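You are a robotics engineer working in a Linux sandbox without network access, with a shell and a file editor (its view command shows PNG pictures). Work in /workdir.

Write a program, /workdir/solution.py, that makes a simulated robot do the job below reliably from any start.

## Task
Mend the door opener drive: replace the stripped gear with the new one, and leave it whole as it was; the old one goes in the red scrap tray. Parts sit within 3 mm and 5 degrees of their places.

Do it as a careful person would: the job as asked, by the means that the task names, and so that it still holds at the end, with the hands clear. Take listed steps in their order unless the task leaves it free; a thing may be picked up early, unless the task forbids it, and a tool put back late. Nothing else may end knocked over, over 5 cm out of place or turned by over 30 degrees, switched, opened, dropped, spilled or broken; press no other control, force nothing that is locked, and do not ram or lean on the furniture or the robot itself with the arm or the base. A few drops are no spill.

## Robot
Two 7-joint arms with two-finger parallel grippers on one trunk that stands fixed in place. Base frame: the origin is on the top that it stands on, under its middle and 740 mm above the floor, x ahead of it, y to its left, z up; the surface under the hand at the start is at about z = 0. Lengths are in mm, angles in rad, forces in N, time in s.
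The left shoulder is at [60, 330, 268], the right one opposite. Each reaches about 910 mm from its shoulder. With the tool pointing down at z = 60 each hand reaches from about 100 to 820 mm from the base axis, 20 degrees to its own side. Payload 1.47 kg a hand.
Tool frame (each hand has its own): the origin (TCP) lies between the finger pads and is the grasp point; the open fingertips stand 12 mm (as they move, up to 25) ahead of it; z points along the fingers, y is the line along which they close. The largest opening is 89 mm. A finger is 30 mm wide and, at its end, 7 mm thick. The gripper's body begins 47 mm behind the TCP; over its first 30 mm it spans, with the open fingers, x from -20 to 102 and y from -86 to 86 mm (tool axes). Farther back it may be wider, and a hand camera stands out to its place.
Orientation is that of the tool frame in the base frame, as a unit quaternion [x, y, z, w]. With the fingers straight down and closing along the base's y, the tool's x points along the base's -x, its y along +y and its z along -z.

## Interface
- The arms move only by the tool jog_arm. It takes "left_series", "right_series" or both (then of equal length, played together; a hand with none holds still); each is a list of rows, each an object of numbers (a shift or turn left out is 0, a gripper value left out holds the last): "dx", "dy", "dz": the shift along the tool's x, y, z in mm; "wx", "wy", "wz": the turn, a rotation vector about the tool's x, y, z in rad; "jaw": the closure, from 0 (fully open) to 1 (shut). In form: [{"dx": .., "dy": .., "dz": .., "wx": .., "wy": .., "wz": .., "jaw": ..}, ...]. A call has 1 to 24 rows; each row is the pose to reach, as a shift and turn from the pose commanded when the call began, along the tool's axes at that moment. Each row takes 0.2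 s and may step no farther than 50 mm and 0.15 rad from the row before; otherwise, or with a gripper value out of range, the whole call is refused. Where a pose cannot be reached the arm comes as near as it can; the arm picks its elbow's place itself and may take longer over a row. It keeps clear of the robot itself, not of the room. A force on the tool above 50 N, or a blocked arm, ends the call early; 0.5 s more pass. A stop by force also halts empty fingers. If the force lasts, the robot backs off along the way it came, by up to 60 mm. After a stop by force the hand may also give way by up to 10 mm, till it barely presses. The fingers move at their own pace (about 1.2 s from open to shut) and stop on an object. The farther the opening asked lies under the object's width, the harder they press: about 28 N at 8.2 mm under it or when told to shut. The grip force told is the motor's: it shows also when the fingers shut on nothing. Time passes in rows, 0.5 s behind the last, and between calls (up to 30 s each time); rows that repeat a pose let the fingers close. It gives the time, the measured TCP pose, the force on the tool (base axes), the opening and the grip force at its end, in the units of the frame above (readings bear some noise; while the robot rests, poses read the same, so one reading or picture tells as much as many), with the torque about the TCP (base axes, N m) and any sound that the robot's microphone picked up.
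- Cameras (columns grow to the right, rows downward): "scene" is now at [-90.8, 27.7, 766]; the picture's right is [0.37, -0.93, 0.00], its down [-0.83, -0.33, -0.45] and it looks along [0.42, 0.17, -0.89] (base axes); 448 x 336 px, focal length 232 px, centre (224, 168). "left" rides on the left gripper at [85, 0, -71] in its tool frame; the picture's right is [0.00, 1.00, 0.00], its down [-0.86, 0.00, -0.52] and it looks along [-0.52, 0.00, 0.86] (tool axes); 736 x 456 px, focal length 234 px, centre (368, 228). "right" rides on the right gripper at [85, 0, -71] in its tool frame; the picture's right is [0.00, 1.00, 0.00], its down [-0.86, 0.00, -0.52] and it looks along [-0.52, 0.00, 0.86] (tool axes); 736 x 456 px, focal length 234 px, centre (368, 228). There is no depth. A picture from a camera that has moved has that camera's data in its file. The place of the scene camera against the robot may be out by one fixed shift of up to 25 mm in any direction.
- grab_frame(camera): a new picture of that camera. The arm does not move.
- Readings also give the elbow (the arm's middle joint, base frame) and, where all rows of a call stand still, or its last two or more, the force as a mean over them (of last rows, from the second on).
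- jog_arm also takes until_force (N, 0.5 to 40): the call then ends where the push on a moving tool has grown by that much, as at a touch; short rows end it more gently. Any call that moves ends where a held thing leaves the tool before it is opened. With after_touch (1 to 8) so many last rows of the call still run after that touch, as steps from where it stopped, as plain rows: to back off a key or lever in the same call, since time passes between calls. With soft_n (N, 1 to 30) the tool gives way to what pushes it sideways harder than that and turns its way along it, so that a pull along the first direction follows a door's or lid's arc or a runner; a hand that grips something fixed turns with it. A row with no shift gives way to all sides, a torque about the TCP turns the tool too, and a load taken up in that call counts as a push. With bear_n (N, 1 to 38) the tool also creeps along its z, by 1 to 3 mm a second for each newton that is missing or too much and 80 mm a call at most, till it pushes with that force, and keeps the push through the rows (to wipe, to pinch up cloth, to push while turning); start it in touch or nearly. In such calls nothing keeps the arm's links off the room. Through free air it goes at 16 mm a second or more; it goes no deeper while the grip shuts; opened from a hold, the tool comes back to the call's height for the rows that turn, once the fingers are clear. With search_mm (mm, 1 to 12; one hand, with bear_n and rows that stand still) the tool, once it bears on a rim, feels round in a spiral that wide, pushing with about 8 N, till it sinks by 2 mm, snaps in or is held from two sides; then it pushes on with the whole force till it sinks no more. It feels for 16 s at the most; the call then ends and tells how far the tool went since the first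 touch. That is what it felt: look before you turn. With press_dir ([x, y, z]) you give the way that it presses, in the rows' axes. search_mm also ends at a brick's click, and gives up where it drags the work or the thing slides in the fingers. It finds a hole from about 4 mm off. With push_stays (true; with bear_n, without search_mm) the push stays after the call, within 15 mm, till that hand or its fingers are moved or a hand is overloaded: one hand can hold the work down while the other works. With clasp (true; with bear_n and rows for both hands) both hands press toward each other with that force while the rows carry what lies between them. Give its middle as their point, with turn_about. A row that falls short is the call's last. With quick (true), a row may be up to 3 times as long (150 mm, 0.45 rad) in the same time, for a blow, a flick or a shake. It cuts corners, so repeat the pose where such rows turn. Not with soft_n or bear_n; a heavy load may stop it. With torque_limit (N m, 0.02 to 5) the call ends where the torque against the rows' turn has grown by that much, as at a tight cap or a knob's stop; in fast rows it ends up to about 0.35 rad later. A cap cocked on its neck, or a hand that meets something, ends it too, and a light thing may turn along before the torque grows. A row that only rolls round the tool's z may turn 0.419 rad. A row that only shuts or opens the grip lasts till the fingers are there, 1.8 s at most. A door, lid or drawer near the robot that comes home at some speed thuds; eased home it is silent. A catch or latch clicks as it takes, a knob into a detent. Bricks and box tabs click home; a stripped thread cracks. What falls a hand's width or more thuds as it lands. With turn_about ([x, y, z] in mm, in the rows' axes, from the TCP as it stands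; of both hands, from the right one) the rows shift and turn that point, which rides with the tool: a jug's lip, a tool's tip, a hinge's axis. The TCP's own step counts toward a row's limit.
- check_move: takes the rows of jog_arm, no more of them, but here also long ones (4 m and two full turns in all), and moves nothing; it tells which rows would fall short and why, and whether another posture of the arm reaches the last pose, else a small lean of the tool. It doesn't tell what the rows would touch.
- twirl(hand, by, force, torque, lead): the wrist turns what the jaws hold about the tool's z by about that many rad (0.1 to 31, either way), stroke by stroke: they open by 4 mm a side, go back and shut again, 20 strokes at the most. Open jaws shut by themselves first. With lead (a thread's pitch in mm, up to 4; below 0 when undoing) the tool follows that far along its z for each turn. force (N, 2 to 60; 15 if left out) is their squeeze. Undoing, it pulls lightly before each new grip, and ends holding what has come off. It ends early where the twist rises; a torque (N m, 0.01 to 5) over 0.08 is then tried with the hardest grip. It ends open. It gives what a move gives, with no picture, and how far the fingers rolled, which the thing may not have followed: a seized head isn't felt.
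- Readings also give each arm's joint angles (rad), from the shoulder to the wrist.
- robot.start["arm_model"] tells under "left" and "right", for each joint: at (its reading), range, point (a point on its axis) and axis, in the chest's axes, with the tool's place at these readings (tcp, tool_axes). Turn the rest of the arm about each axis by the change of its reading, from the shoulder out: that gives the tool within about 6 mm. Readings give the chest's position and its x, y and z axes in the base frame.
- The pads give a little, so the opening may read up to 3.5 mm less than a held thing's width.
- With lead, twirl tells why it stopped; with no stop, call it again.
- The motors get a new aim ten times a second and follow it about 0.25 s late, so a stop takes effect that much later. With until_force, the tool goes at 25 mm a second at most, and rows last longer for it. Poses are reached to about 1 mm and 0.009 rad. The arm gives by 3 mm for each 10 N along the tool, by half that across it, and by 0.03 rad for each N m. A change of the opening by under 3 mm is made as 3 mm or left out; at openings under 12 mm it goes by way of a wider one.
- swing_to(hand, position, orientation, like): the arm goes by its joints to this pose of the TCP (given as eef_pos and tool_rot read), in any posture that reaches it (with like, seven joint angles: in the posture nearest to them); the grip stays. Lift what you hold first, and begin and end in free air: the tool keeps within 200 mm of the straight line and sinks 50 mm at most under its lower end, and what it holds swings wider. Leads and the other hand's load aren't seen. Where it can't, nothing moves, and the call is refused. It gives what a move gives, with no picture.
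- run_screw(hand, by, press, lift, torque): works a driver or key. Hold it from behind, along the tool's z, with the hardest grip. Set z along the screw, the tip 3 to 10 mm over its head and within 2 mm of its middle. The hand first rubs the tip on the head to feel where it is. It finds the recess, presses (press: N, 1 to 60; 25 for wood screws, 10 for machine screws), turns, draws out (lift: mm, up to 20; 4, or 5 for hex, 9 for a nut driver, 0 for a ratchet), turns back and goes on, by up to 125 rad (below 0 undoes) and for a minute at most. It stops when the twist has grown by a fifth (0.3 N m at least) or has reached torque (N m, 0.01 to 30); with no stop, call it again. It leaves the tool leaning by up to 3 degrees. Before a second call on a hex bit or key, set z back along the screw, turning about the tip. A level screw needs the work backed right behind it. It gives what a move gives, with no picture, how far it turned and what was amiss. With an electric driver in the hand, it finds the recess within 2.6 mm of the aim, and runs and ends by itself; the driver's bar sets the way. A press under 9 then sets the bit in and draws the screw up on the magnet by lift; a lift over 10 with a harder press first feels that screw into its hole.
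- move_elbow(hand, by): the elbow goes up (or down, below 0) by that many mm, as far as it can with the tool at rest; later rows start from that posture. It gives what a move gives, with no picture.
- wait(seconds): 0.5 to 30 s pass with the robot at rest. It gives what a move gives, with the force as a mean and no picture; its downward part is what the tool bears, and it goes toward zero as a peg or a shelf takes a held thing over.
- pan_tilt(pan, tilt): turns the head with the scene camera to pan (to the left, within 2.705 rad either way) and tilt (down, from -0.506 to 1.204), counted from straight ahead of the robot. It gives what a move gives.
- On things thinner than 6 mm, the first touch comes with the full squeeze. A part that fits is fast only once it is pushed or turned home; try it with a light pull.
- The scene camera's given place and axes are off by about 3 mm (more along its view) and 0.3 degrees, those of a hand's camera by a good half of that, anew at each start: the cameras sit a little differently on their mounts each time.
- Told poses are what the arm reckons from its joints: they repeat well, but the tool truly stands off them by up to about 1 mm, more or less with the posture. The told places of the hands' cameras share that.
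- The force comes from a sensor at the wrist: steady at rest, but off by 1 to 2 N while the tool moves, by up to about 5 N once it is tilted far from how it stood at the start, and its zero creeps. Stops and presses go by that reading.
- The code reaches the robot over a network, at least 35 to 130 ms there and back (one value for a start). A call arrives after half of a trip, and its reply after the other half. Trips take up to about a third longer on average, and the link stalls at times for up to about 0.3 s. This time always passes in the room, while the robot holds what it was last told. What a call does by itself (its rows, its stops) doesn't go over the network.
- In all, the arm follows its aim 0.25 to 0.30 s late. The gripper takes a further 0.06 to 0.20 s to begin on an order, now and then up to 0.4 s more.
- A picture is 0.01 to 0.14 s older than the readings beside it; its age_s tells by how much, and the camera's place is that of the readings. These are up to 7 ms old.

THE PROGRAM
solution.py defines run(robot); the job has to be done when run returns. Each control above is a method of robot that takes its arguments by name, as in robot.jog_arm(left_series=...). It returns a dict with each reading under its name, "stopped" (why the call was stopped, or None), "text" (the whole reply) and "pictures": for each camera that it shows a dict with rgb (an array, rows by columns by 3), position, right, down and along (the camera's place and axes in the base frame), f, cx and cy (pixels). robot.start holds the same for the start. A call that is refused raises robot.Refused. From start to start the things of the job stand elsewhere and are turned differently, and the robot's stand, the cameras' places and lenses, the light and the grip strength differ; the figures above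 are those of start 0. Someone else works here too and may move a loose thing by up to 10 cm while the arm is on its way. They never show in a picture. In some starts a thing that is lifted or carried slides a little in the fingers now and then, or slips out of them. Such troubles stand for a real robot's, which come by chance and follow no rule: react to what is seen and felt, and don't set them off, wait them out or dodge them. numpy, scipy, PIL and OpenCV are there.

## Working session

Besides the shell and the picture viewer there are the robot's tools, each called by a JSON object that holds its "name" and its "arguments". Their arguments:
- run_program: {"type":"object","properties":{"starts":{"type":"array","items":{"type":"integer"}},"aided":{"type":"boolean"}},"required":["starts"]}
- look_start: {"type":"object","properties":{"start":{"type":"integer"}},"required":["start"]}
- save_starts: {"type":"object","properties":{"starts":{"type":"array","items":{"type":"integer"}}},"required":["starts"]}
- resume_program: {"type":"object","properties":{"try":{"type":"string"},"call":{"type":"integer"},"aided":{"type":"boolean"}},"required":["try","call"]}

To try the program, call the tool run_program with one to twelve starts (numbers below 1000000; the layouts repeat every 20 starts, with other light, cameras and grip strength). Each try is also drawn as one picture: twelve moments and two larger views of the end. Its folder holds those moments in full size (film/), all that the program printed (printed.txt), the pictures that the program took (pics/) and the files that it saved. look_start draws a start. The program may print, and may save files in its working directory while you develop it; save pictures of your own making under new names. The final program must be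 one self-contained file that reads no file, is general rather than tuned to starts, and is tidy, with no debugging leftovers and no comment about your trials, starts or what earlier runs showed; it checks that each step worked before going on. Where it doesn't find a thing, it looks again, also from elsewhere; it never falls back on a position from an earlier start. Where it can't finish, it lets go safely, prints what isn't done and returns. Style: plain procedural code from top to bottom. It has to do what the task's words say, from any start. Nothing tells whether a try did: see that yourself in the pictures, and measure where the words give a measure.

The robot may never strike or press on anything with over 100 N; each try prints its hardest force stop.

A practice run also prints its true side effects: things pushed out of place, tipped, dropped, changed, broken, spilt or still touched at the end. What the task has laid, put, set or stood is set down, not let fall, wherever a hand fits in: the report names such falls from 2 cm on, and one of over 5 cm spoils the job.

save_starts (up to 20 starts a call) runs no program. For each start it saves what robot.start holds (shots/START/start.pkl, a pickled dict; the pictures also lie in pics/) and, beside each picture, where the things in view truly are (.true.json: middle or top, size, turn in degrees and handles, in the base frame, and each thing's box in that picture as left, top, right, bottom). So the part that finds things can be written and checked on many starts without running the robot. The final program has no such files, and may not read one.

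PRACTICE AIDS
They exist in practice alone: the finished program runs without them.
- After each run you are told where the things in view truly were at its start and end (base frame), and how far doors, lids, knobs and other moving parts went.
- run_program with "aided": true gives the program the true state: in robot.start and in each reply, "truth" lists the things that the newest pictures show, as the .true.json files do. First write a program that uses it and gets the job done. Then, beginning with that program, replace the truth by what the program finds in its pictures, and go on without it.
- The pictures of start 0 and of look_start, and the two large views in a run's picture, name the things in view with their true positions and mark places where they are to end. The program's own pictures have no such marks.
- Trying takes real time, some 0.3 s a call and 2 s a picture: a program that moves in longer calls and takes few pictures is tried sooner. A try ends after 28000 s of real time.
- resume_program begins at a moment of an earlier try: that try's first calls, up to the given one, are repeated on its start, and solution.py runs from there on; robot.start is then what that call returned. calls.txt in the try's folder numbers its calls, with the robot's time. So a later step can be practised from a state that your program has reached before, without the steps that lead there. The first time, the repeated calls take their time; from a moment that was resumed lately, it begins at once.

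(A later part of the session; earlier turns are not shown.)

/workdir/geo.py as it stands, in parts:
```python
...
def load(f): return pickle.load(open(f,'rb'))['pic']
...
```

View /workdir/runs/010_start8/film.png

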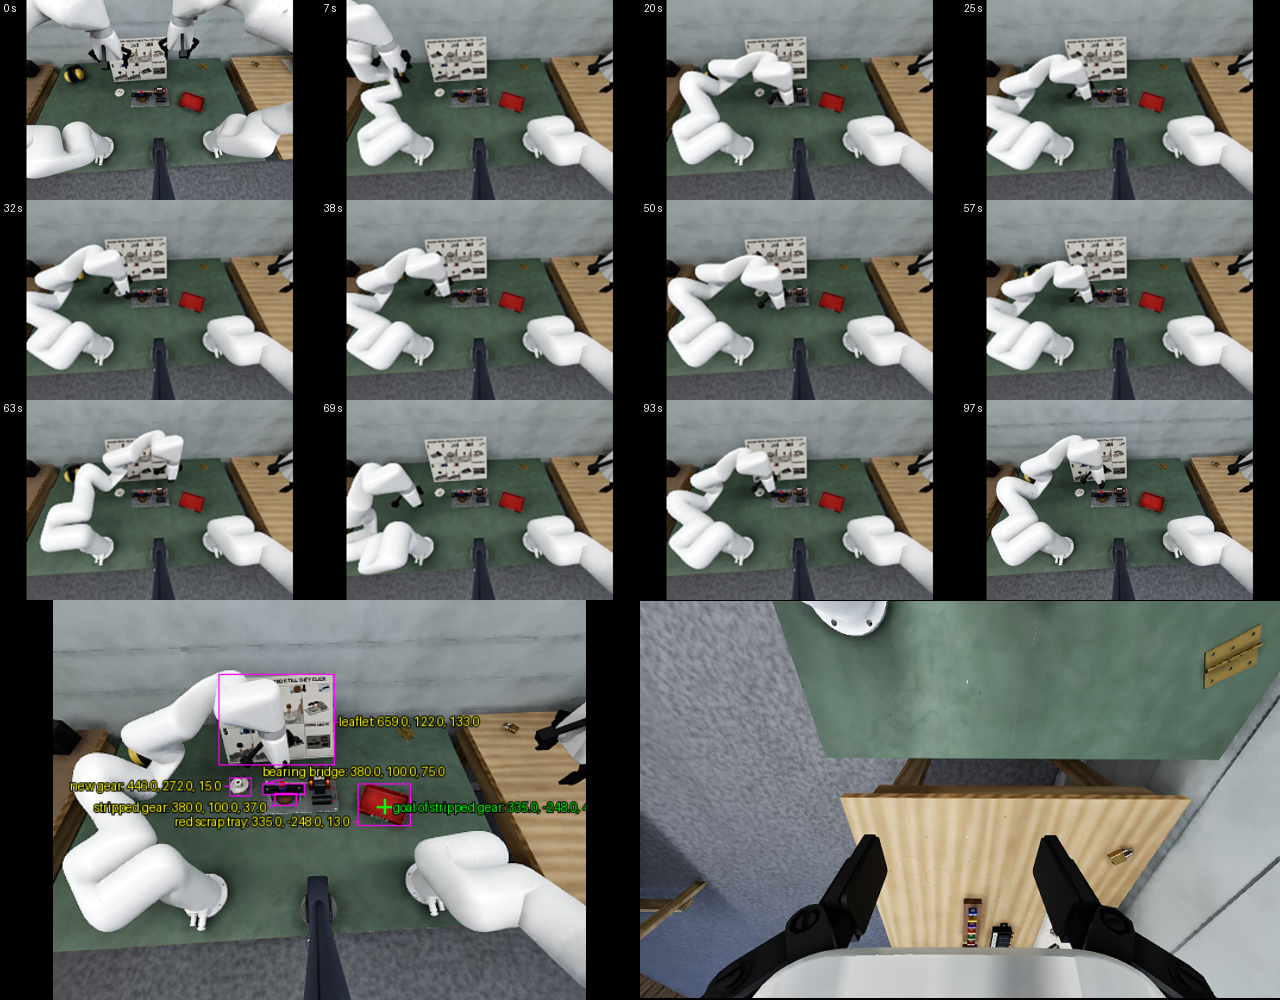

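```bash
cd /workdir; ls; cat lib.py; cat e8.py; cat geo.py; cat mont.py
```

```text
e1.py
e2.py
e3.py
e4.py
e5.py
e6.py
e7.py
e8.py
geo.py
lib.py
mont.py
pics
runs
shots
solution.py
start0
tmp
import numpy as np, cv2, pickle
from scipy.spatial.transform import Rotation as Rot

S = {'cmd': {}}
DOWN = np.diag([-1.0, 1.0, -1.0])
np.set_printoptions(suppress=True, precision=2, linewidth=200)

def ori(yaw=0.0, pitch=0.0, roll=0.0):
    return (Rot.from_euler('z', yaw, degrees=True) * Rot.from_euler('y', -pitch, degrees=True) * Rot.from_euler('x', roll, degrees=True)).as_matrix() @ DOWN

def pose(h):
    r = S['last']
    return np.array(r[h + '_eef_pos'], float), Rot.from_quat(r[h + '_tool_rot']).as_matrix()

def note(r):
    S['last'] = r
    return r

def begin(robot):
    S['robot'] = robot; note(robot.start)
    for h in ('left', 'right'): S['cmd'][h] = pose(h)

def move(h, p=None, R=None, jaw=None, step=45.0, hold=0, **kw):
    robot = S['robot']
    for _ in range(8):
        p0, R0 = S['cmd'][h]
        p = p0 if p is None else np.array(p, float); R = R0 if R is None else R
        d = R0.T @ (p - p0); w = Rot.from_matrix(R0.T @ R).as_rotvec()
        n = int(max(1, np.ceil(np.linalg.norm(d) / step), np.ceil(np.linalg.norm(w) / 0.13)))
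        ks = (list(range(1, n + 1)) + [n] * hold)[:24]
        rows = [dict(zip(('dx', 'dy', 'dz', 'wx', 'wy', 'wz'), map(float, np.r_[d, w] * k / n))) for k in ks]
        if jaw is not None:
            for q in rows: q['jaw'] = float(jaw)
        r = note(robot.jog_arm(**{h + '_series': rows}, **kw))
        f = ks[-1] / n
        pc, Rc = p0 + (p - p0) * f, R0 @ Rot.from_rotvec(w * f).as_matrix()
        pm, Rm = pose(h)
        if r['stopped'] and 'as was asked' not in r['stopped']: pc, Rc = pm, Rm
        elif 'bear_n' in kw or 'soft_n' in kw: pc = pm
        elif r['stopped']:
            u = (p - p0) / max(1e-6, np.linalg.norm(p - p0)); pc = p0 + u * (u @ (pm - p0))
        S['cmd'][h] = (pc, Rc)
        if f == 1 or r['stopped']: break
    return r

def jaw_for(w): return 1 - w / 89.3

def brief(r, tag='', h='left'):
    p, R = pose(h); pc, Rc = S['cmd'][h]
    extra = {k: v for k, v in r.items() if not (k.startswith(('left', 'right', 'chest', 'head')) or k in ('t', 'text', 'stopped', 'truth', 'pictures', 'arm_model'))}
    extra = {k: v for k, v in extra.items() if not k.startswith('stop')}
    st = r['stopped'] or ''
    print(tag, p, 'e', p - pc, 'F', r[h + '_wrist_force'], 'w', r[h + '_grip_width'], 'TOUCH' if 'as was asked' in st else st[:300], extra or '')
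    return r

def snap(cam, name):
    r = S['robot'].grab_frame(camera=cam)
    pic = r['pictures'][cam]
    pickle.dump(dict(pic=pic, truth=r.get('truth'), last={k: v for k, v in S['last'].items() if k != 'pictures'}), open(name + '.pkl', 'wb'))
    cv2.imwrite(name + '.png', pic['rgb'][:, :, ::-1])
    S['truth'] = truth(r) if r.get('truth') else {}
    return pic

def truth(r):
    t = r.get('truth')
    if isinstance(t, dict): t = t.get('things', t)
    return {x['name']: x for x in t}
def run(robot):
    begin(robot)
    T = truth(robot.start)
    c = np.array(T['red shaft cap']['centre']); c[2] = 0
    h = 'left'; R = ori(-90)
    Z = lambda z: np.array([0, 0, z])
    move('right', [230, -540, 350], R)
    move(h, [c[0] - 20, c[1] + 250, 310], R); snap(h, 'o0')
    move(h, [c[0] - 20, c[1], 310], R); snap(h, 'o1')
    move(h, [c[0] - 20, c[1] - 150, 310], ori(-120)); snap(h, 'o2')
    ng = np.array(T['new gear']['centre'])
    g = np.array([c[0], c[1], 0])
    spots = [g + [0, 150, 0], g + [0, 210, 0], g + [60, 240, 0], g + [-10, 270, 0]] if ng[1] < c[1] + 100 else None
    if spots is None:
        spots = [g + [-110, -90, 0], g + [-110, -140, 0], g + [-165, -60, 0], g + [-110, -40, 0]]
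    parts = [('red shaft cap', 89, 90.5, 21), ('blue limit pinion', 75, 76.5, 30), ('bearing bridge', 65, 66.5, 30), ('bronze thrust collar', 52, 53.5, 23), ('stripped gear', 22, 39, 26)]
    for i, (name, foot, tip, w) in enumerate(parts):
        move(h, c + Z(150), R, jaw=jaw_for(w + 18), hold=2)
        snap(h, 'p%d_a' % i)
        move(h, c + Z(tip + 25 + 10), step=15)
        brief(move(h, c + Z(tip + 25), step=4, until_force=4), 'down')
        move(h, jaw=1)
        snap(h, 'p%d_c' % i)
        top = tip + 25 + 108 - foot
        move(h, c + Z(top), step=8)
        snap(h, 'p%d_d' % i)
        q = spots[i] if i < 4 else np.array(T['scrap tray']['top']) * [1, 1, 0]
        r = brief(move(h, q + Z(top), R if i < 4 else ori(-115), step=20), 'over')
        snap(h, 'p%d_e' % i)
        if r['left_grip_width'] < 10: print('LOST', name, S['truth'].get(name)); continue
        move(h, q + Z(tip + 25 - foot + 45), step=15)
        brief(move(h, q + Z(tip + 25 - foot - 5), step=4, until_force=3), 'touch')
        snap(h, 'p%d_g' % i)
        move(h, jaw=jaw_for(w + 18))
        move(h, q + Z(80), step=15)
        snap(h, 'p%d_f' % i)
        move(h, q + Z(150))
    move(h, c + Z(150), R); snap(h, 's0')
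    if np.hypot(ng[0] - 60, ng[1] - 330) > 230:
        move(h, ng * [1, 1, 0] + Z(150), R); snap(h, 'n0')
        move(h, ng * [1, 1, 0] + Z(85), R, step=15); snap(h, 'n1')
        brief(move(h, ng * [1, 1, 0] + Z(30), R, step=3, until_force=3), 'rim')
        move(h, pose(h)[0] + Z(2)); move(h, jaw=1); snap(h, 'n2')
        move(h, ng * [1, 1, 0] + Z(150), R, step=10)
        move(h, c + Z(150), R, step=20); snap(h, 'n3')
        brief(move(h, c + Z(130), step=3, until_force=3), 'top')
        brief(move(h, hold=2, bear_n=8, search_mm=5), 'search'); snap(h, 'n4')
        move(h, jaw=jaw_for(44)); move(h, c + Z(150), R, step=15); snap(h, 'n5')
import pickle, numpy as np, cv2
def load(f): return pickle.load(open(f,'rb'))['pic']
def proj(c,P):
    d=np.asarray(P,float)-c['position']; z=d@c['along']
    return np.stack([c['cx']+c['f']*(d@c['right'])/z-0.5,c['cy']+c['f']*(d@c['down'])/z-0.5],-1)
def ortho(c,x0,x1,y0,y1,z,s=3):
    xs=np.arange(x1,x0,-1/s); ys=np.arange(y1,y0,-1/s)
    X,Y=np.meshgrid(xs,ys,indexing='ij'); uv=proj(c,np.stack([X,Y,np.full_like(X,z)],-1)).astype(np.float32)
    im=cv2.remap(c['rgb'],uv[...,0],uv[...,1],cv2.INTER_CUBIC)
    return im
def grid(im,x1,y1,s,ox,oy,step=20):
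    im=im.copy()
    for k in range(-20,20):
        r=int((x1-ox-k*step)*s); cc=int((y1-oy-k*step)*s)
        if 0<=r<im.shape[0]: im[r,::3]=(255,255,0); cv2.putText(im,str(k*step),(2,r-2),0,0.4,(255,255,0))
        if 0<=cc<im.shape[1]: im[::3,cc]=(255,255,0); cv2.putText(im,str(k*step),(cc+2,12),0,0.4,(255,255,0))
    return im
import sys
from PIL import Image, ImageDraw
def mont(files, out, cols=2, scale=1.0, crop=None, rot=False):
    ims=[]
    for f in files:
        im=Image.open(f).convert('RGB')
        if crop: im=im.crop(crop)
        if rot: im=im.rotate(180)
        if scale!=1: im=im.resize((int(im.width*scale),int(im.height*scale)),Image.LANCZOS)
        ImageDraw.Draw(im).text((3,3),'/'.join(f.split('/')[-2:]),fill=(255,255,0))
        ims.append(im)
    w=max(i.width for i in ims);h=max(i.height for i in ims)
    rows=(len(ims)+cols-1)//cols
    M=Image.new('RGB',(w*cols,h*rows))
    for i,im in enumerate(ims): M.paste(im,((i%cols)*w,(i//cols)*h))
    M.save(out)
if __name__=='__main__':
    import argparse
    a=argparse.ArgumentParser(); a.add_argument('files',nargs='+'); a.add_argument('-o',default='tmp/m.png'); a.add_argument('-c',type=int,default=2); a.add_argument('-s',type=float,default=1); a.add_argument('--crop'); a.add_argument('-r',action='store_true')
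    x=a.parse_args(); mont(x.files,x.o,x.c,x.s,tuple(map(int,x.crop.split(','))) if x.crop else None,x.r)
```

```bash
cd /workdir; ls runs runs/010_start16 | head -100; ls shots/0 shots/0/pics; cat shots/0/pics/*left.true.json | head -80
```

```text
runs:
002_start0
003_start0
004_start0
005_start0
006_start0
007_start0
008_start0
009_start0
010_start13
010_start15
010_start16
010_start8

runs/010_start16:
calls.txt
film
film.png
n0.pkl
n0.png
n1.pkl
n1.png
n2.pkl
n2.png
n3.pkl
n3.png
n4.pkl
n4.png
n5.pkl
n5.png
o0.pkl
o0.png
o1.pkl
o1.png
o2.pkl
o2.png
p0_a.pkl
p0_a.png
p0_c.pkl
p0_c.png
p0_d.pkl
p0_d.png
p0_e.pkl
p0_e.png
p0_f.pkl
p0_f.png
p0_g.pkl
p0_g.png
p1_a.pkl
p1_a.png
p1_c.pkl
p1_c.png
p1_d.pkl
p1_d.png
p1_e.pkl
p1_e.png
p1_f.pkl
p1_f.png
p1_g.pkl
p1_g.png
p2_a.pkl
p2_a.png
p2_c.pkl
p2_c.png
p2_d.pkl
p2_d.png
p2_e.pkl
p2_e.png
p2_f.pkl
p2_f.png
p2_g.pkl
p2_g.png
p3_a.pkl
p3_a.png
p3_c.pkl
p3_c.png
p3_d.pkl
p3_d.png
p3_e.pkl
p3_e.png
p3_f.pkl
p3_f.png
p3_g.pkl
p3_g.png
p4_a.pkl
p4_a.png
p4_c.pkl
p4_c.png
p4_d.pkl
p4_d.png
p4_e.pkl
p4_e.png
p4_f.pkl
p4_f.png
p4_g.pkl
p4_g.png
pics
printed.txt
s0.pkl
s0.png
shots/0:
pics
start.pkl

shots/0/pics:
000_left.json
000_left.png
000_left.true.json
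000_right.json
000_right.png
000_right.true.json
000_scene.json
000_scene.png
000_scene.true.json
{"time_s": 0.0, "things": [{"name": "new gear", "centre": [361.0, 436.0, 15.0], "size": [71.0, 71.0, 30.0], "yaw": 72.0, "tilt": 0, "foot_top_z": [0.0, 30.0], "box": [301, 120, 348, 169]}, {"name": "blue limit pinion", "centre": [380.0, 250.0, 82.0], "size": [30.0, 30.0, 14.0], "yaw": -90.0, "tilt": 0, "foot_top_z": [75.0, 89.0], "box": [166, 159, 196, 184]}, {"name": "bearing bridge", "centre": [380.0, 250.0, 75.0], "size": [136.0, 30.0, 20.0], "yaw": -90.0, "tilt": 0, "foot_top_z": [65.0, 85.0], "box": [130, 158, 240, 181]}, {"name": "red shaft cap", "centre": [380.0, 250.0, 97.0], "size": [21.0, 21.0, 15.0], "yaw": -90.0, "tilt": 0, "foot_top_z": [89.0, 104.0], "box": [160, 166, 185, 185]}, {"name": "stripped gear", "centre": [380.0, 250.0, 37.0], "size": [71.0, 71.0, 30.0], "yaw": -90.0, "tilt": 0, "foot_top_z": [22.0, 52.0], "box": [176, 136, 228, 185]}, {"name": "scrap tray", "top": [261.0, -35.0, 4.0], "size": [154.0, 114.0], "yaw": -121.0}, {"name": "red scrap tray", "centre": [261.0, -35.0, 13.0], "size": [160.0, 120.0, 25.0], "yaw": -121.0, "tilt": 0, "foot_top_z": [0.0, 25.0], "box": [0, 39, 51, 140]}, {"name": "leaflet", "centre": [641.0, 255.0, 133.0], "size": [420.0, 193.0, 265.0], "yaw": -93.0, "tilt": 0, "foot_top_z": [0.0, 265.0], "box": [27, 236, 351, 435]}]}
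```

```bash
cd /workdir; python3 mont.py runs/010_start16/{o0,o1,o2,p0_a,p0_c,p0_d}.png -o tmp/m.png -c 2 -s 1; python3 mont.py runs/010_start16/{p1_a,p2_a,p2_c,p2_d,p2_f,p3_a,p4_a,p4_d}.png -o tmp/m2.png -c 2 -s 1
```

```text
(no output)
```

View /workdir/tmp/m.png

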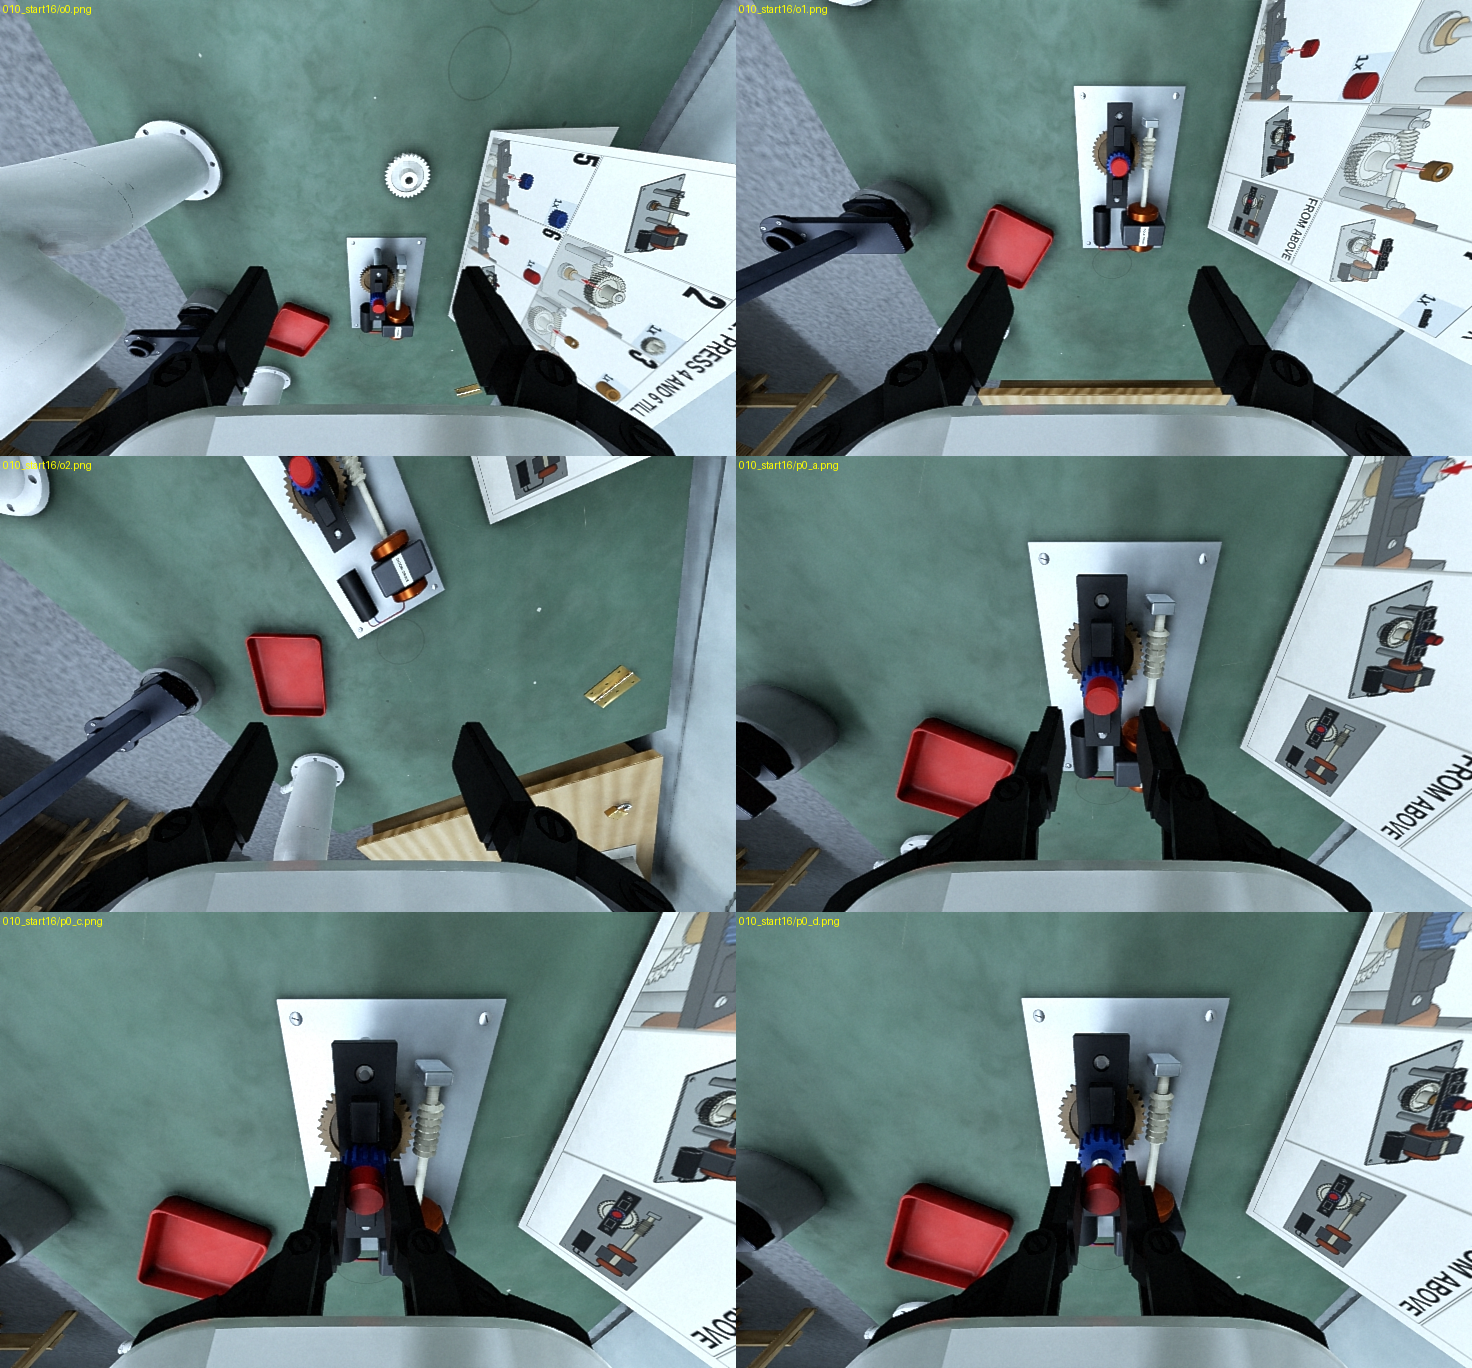

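View /workdir/tmp/m2.png

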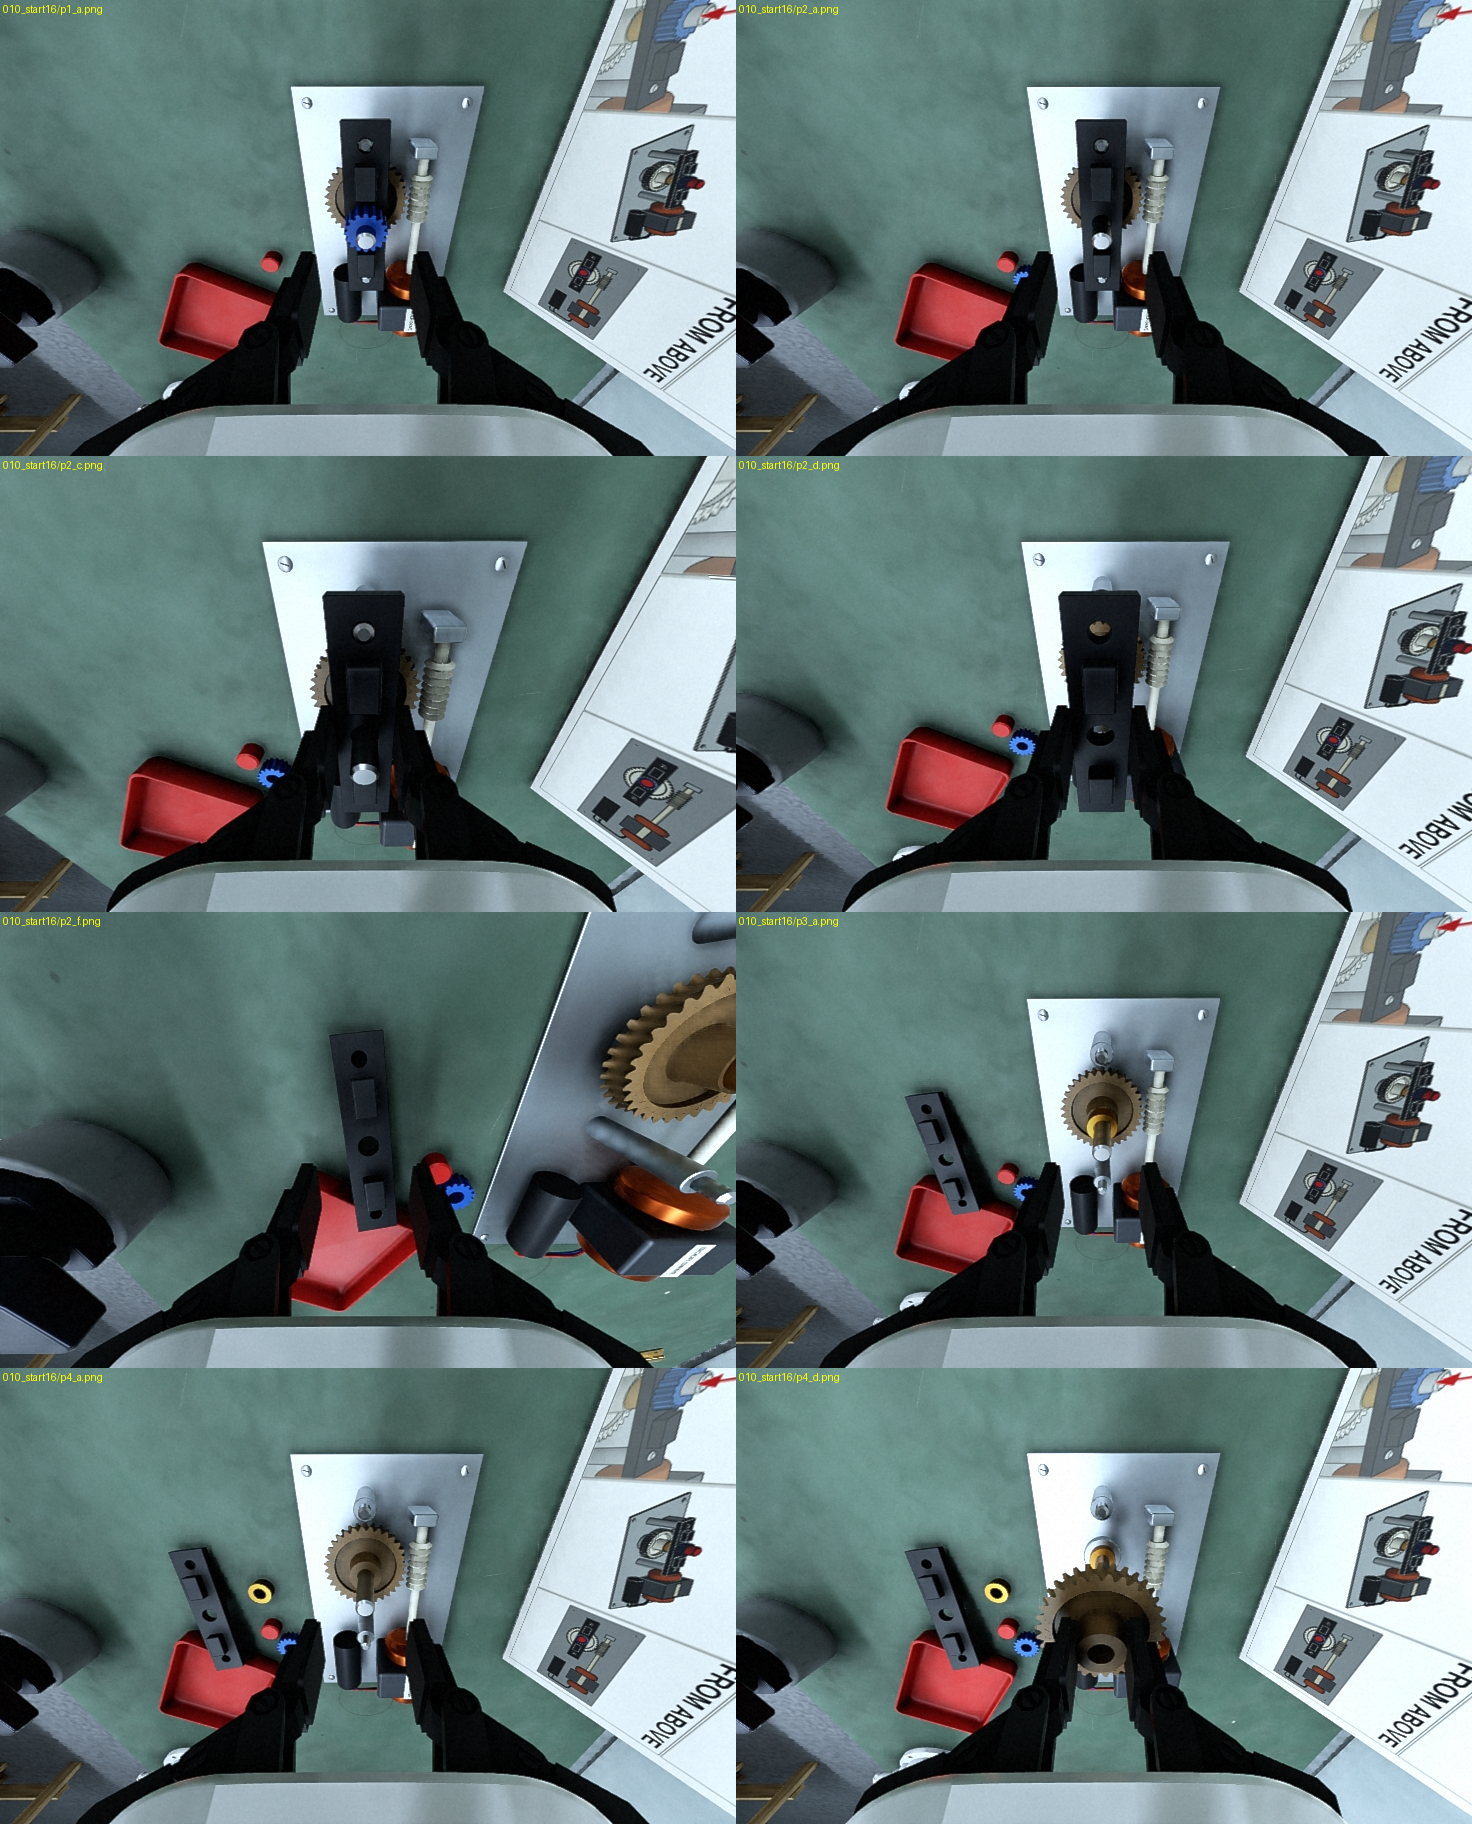

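```bash
cd /workdir; cat > tmp/lay.py <<'E'
import pickle, json, glob, numpy as np
np.set_printoptions(suppress=True, precision=2, linewidth=220)
for n in range(20):
    s=pickle.load(open(f'shots/{n}/start.pkl','rb'))
    T={}
    for f in glob.glob(f'shots/{n}/pics/*.true.json'):
        for x in json.load(open(f))['things']: T[x['name']]=x
    g=lambda k:(tuple(int(v) for v in T[k]['centre'][:2])+(int(T[k]['yaw']),)) if k in T else None
    print(n,'shaft',g('red shaft cap'),'new',g('new gear'),'tray',g('red scrap tray'),'leaf',g('leaflet'),'L',np.array(s['left_eef_pos']).astype(int),np.array(s['left_joint angles'])[[0,2,6]],'R',np.array(s['right_eef_pos']).astype(int),np.array(s['right_joint angles'])[[0,2,6]], set(T)-{'red shaft cap','new gear','red scrap tray','leaflet','scrap tray','blue limit pinion','bearing bridge','stripped gear','bronze thrust collar'})
print(s.keys())
print(s['arm_model']['left'])
print(s['arm_model']['right'])
E
python3 tmp/lay.py
```

```text
0 shaft (380, 250, -90) new (361, 436, 72) tray (261, -35, -121) leaf (641, 255, -93) L [366 505 322] [-0.9   0.3   2.49] R [462   6 344] [ 0.55  0.16 -2.43] set()
1 shaft (380, 0, -90) new (423, 243, -30) tray (227, -231, -76) leaf (617, 37, -88) L [347 179 349] [ 1.08 -0.43 -2.41] R [ 408 -217  311] [ 1.37 -0.8  -2.42] set()
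2 shaft (280, 300, -90) new (306, 555, -43) tray (330, -58, -124) leaf (511, 302, -83) L [392 506 282] [-1.15  0.56  2.45] R [384  77 305] [ 0.81  0.1  -2.23] {'ear defenders'}
3 shaft (380, 300, -90) new (338, 488, -161) tray (434, -49, -110) leaf (595, 318, -91) L [383 479 293] [-0.9   0.38  2.54] R [386  67 358] [ 0.83  0.06 -2.25] set()
4 shaft (330, 150, -90) new (181, 217, 52) tray (343, -215, -111) leaf (548, 83, -90) L [380 263 350] [ 1.39 -0.74 -2.37] R [385 -68 362] [ 0.67  0.   -2.46] set()
5 shaft (330, 50, -90) new (351, 359, -125) tray (335, -312, -56) leaf (536, 170, -87) L [348 178 347] [ 1.05 -0.41 -2.42] R [382 -83 291] [ 0.77 -0.11 -2.46] set()
6 shaft (380, 0, -90) new (489, 219, -77) tray (228, -202, -70) leaf (656, -75, -90) L [429 170 298] [ 1.24 -0.71 -2.52] R [ 418 -198  294] [ 1.4  -0.84 -2.42] set()
7 shaft (380, 0, -90) new (425, 261, -15) tray (186, -196, -107) leaf (606, 67, -89) L [373 119 375] [ 0.89 -0.24 -2.47] R [ 430 -168  304] [ 1.44 -0.86 -2.44] set()
8 shaft (380, 100, -90) new (446, 272, -134) tray (335, -248, -114) leaf (659, 122, -88) L [346 181 371] [ 1.09 -0.42 -2.41] R [ 377 -103  385] [ 0.82 -0.16 -2.48] set()
9 shaft (330, 300, -90) new (303, 529, -7) tray (177, -9, -76) leaf (595, 320, -92) L [416 487 292] [-1.03  0.53  2.56] R [317  45 368] [ 0.89  0.07 -2.18] set()
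10 shaft (330, 300, -90) new (325, 491, 89) tray (228, 10, -121) leaf (615, 392, -93) L [327 421 359] [-0.83  0.32  2.56] R [385  65 329] [ 0.81  0.08 -2.25] set()
11 shaft (330, 50, -90) new (287, 279, 67) tray (235, -246, -102) leaf (607, 45, -88) L [360 154 325] [ 0.94 -0.32 -2.47] R [ 360 -152  323] [ 1.06 -0.41 -2.42] set()
12 shaft (330, 300, -90) new (336, 473, -109) tray (197, -7, -53) leaf (614, 403, -91) L [374 475 377] [-0.63  0.15  2.64] R [461  28 353] [ 0.62  0.13 -2.4 ] set()
13 shaft (330, 200, -90) new (182, 203, 171) tray (169, 1, -67) leaf (589, 119, -88) L [346 457 366] [-0.73  0.22  2.59] R [316  47 367] [ 0.89  0.08 -2.17] set()
14 shaft (330, 50, -90) new (259, 227, 30) tray (247, -243, -113) leaf (598, -1, -92) L [356 161 327] [ 1.08 -0.43 -2.41] R [ 369 -129  319] [ 1.1  -0.43 -2.4 ] set()
15 shaft (380, 0, -90) new (469, 255, -111) tray (261, -323, -71) leaf (654, 72, -93) L [365 140 349] [ 1.07 -0.4  -2.42] R [ 358 -157  356] [ 1.12 -0.44 -2.4 ] set()
16 shaft (380, 100, -90) new (426, 309, -20) tray (179, -88, -122) leaf (648, 170, -89) L [419 390 303] [-0.89  0.59  2.72] R [381 -88 357] [ 0.81 -0.14 -2.46] {'ear defenders'}
17 shaft (380, 200, -90) new (415, 517, 76) tray (220, -37, -69) leaf (625, 211, -78) L [405 494 341] [-1.04  0.48  2.53] R [389  43 337] [ 0.77  0.08 -2.29] {'ear defenders'}
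18 shaft (330, 150, -90) new (214, 49, 126) tray (333, -171, -55) leaf (559, 222, -81) L [426 329 292] [ 1.09 -0.84 -2.7 ] R [390 -32 318] [ 0.64  0.09 -2.42] set()
19 shaft (380, 100, -90) new (212, 244, 102) tray (273, -198, -99) leaf (649, 159, -93) L [338 195 375] [ 1.11 -0.44 -2.4 ] R [ 377 -105  386] [ 0.82 -0.17 -2.48] set()
dict_keys(['stopped', 'text', 't', 'left_eef_pos', 'left_tool_rot', 'left_wrist_force', 'left_torque', 'left_grip_width', 'left_finger_force', 'left_joint angles', 'left_elbow', 'right_eef_pos', 'right_tool_rot', 'right_wrist_force', 'right_torque', 'right_grip_width', 'right_finger_force', 'right_joint angles', 'right_elbow', 'chest position', 'chest axes', 'head pan, tilt', 'pictures', 'arm_model'])
{'at': [1.11108, -0.636, -0.43633, 2.11534, -0.25429, 1.6153, -2.40087], 'range': [[-3.05433, 3.05433], [-2.02458, 2.05949], [-3.05433, 3.05433], [-0.05236, 3.15905], [-3.05433, 3.05433], [-1.65806, 3.10669], [-3.05433, 3.05433]], 'point': [[60.0, 330.0, 0.0], [60.0, 330.0, 0.0], [-17.2, 486.0, 235.7], [19.6, 461.5, 264.0], [282.8, 247.2, 354.0], [282.8, 247.2, 354.0], [338.9, 195.9, 256.9]], 'axis': [[0.0, 0.0, -1.0], [0.8962, 0.4436, 0.0], [0.2635, -0.5324, -0.8044], [0.6614, 0.7067, -0.251], [-0.7371, 0.6743, -0.0438], [0.675, 0.7379, 0.0003], [0.0003, -0.0007, 1.0]], 'slides': [False, False, False, False, False, False, False], 'tcp': [338.8, 196.0, 107.1], 'tool_axes': [[-1.0, 0.0002, 0.0003], [0.0002, 1.0, 0.0007], [-0.0003, 0.0007, -1.0]]}
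{'at': [0.82135, -0.28798, -0.16703, 1.87745, -0.04712, 1.54811, -2.47924], 'range': [[-3.05433, 3.05433], [-2.02458, 2.05949], [-3.05433, 3.05433], [-0.05236, 3.15905], [-3.05433, 3.05433], [-1.65806, 3.10669], [-3.05433, 3.05433]], 'point': [[60.0, -330.0, 0.0], [60.0, -330.0, 0.0], [3.3, -390.9, 281.0], [43.5, -360.5, 295.7], [317.2, -151.8, 365.4], [317.2, -151.8, 365.4], [377.1, -105.1, 268.4]], 'axis': [[0.0, 0.0, 1.0], [-0.7321, 0.6812, 0.0], [-0.1935, -0.208, 0.9588], [-0.6134, 0.7884, 0.0472], [0.7884, 0.6147, -0.0224], [-0.6149, 0.7886, 0.0001], [0.0002, 0.0003, -1.0]], 'slides': [False, False, False, False, False, False, False], 'tcp': [377.1, -105.0, 118.6], 'tool_axes': [[-1.0, 0.0002, -0.0002], [0.0002, 1.0, 0.0003], [0.0002, 0.0003, -1.0]]}
```

```bash
cd /workdir; python3 mont.py shots/{0,1,2,3,4,5,6,7,8,9,10,11,12,13,14,15,16,17,18,19}/pics/000_scene.png -o tmp/m.png -c 4 -s 1
```

```text
(no output)
```

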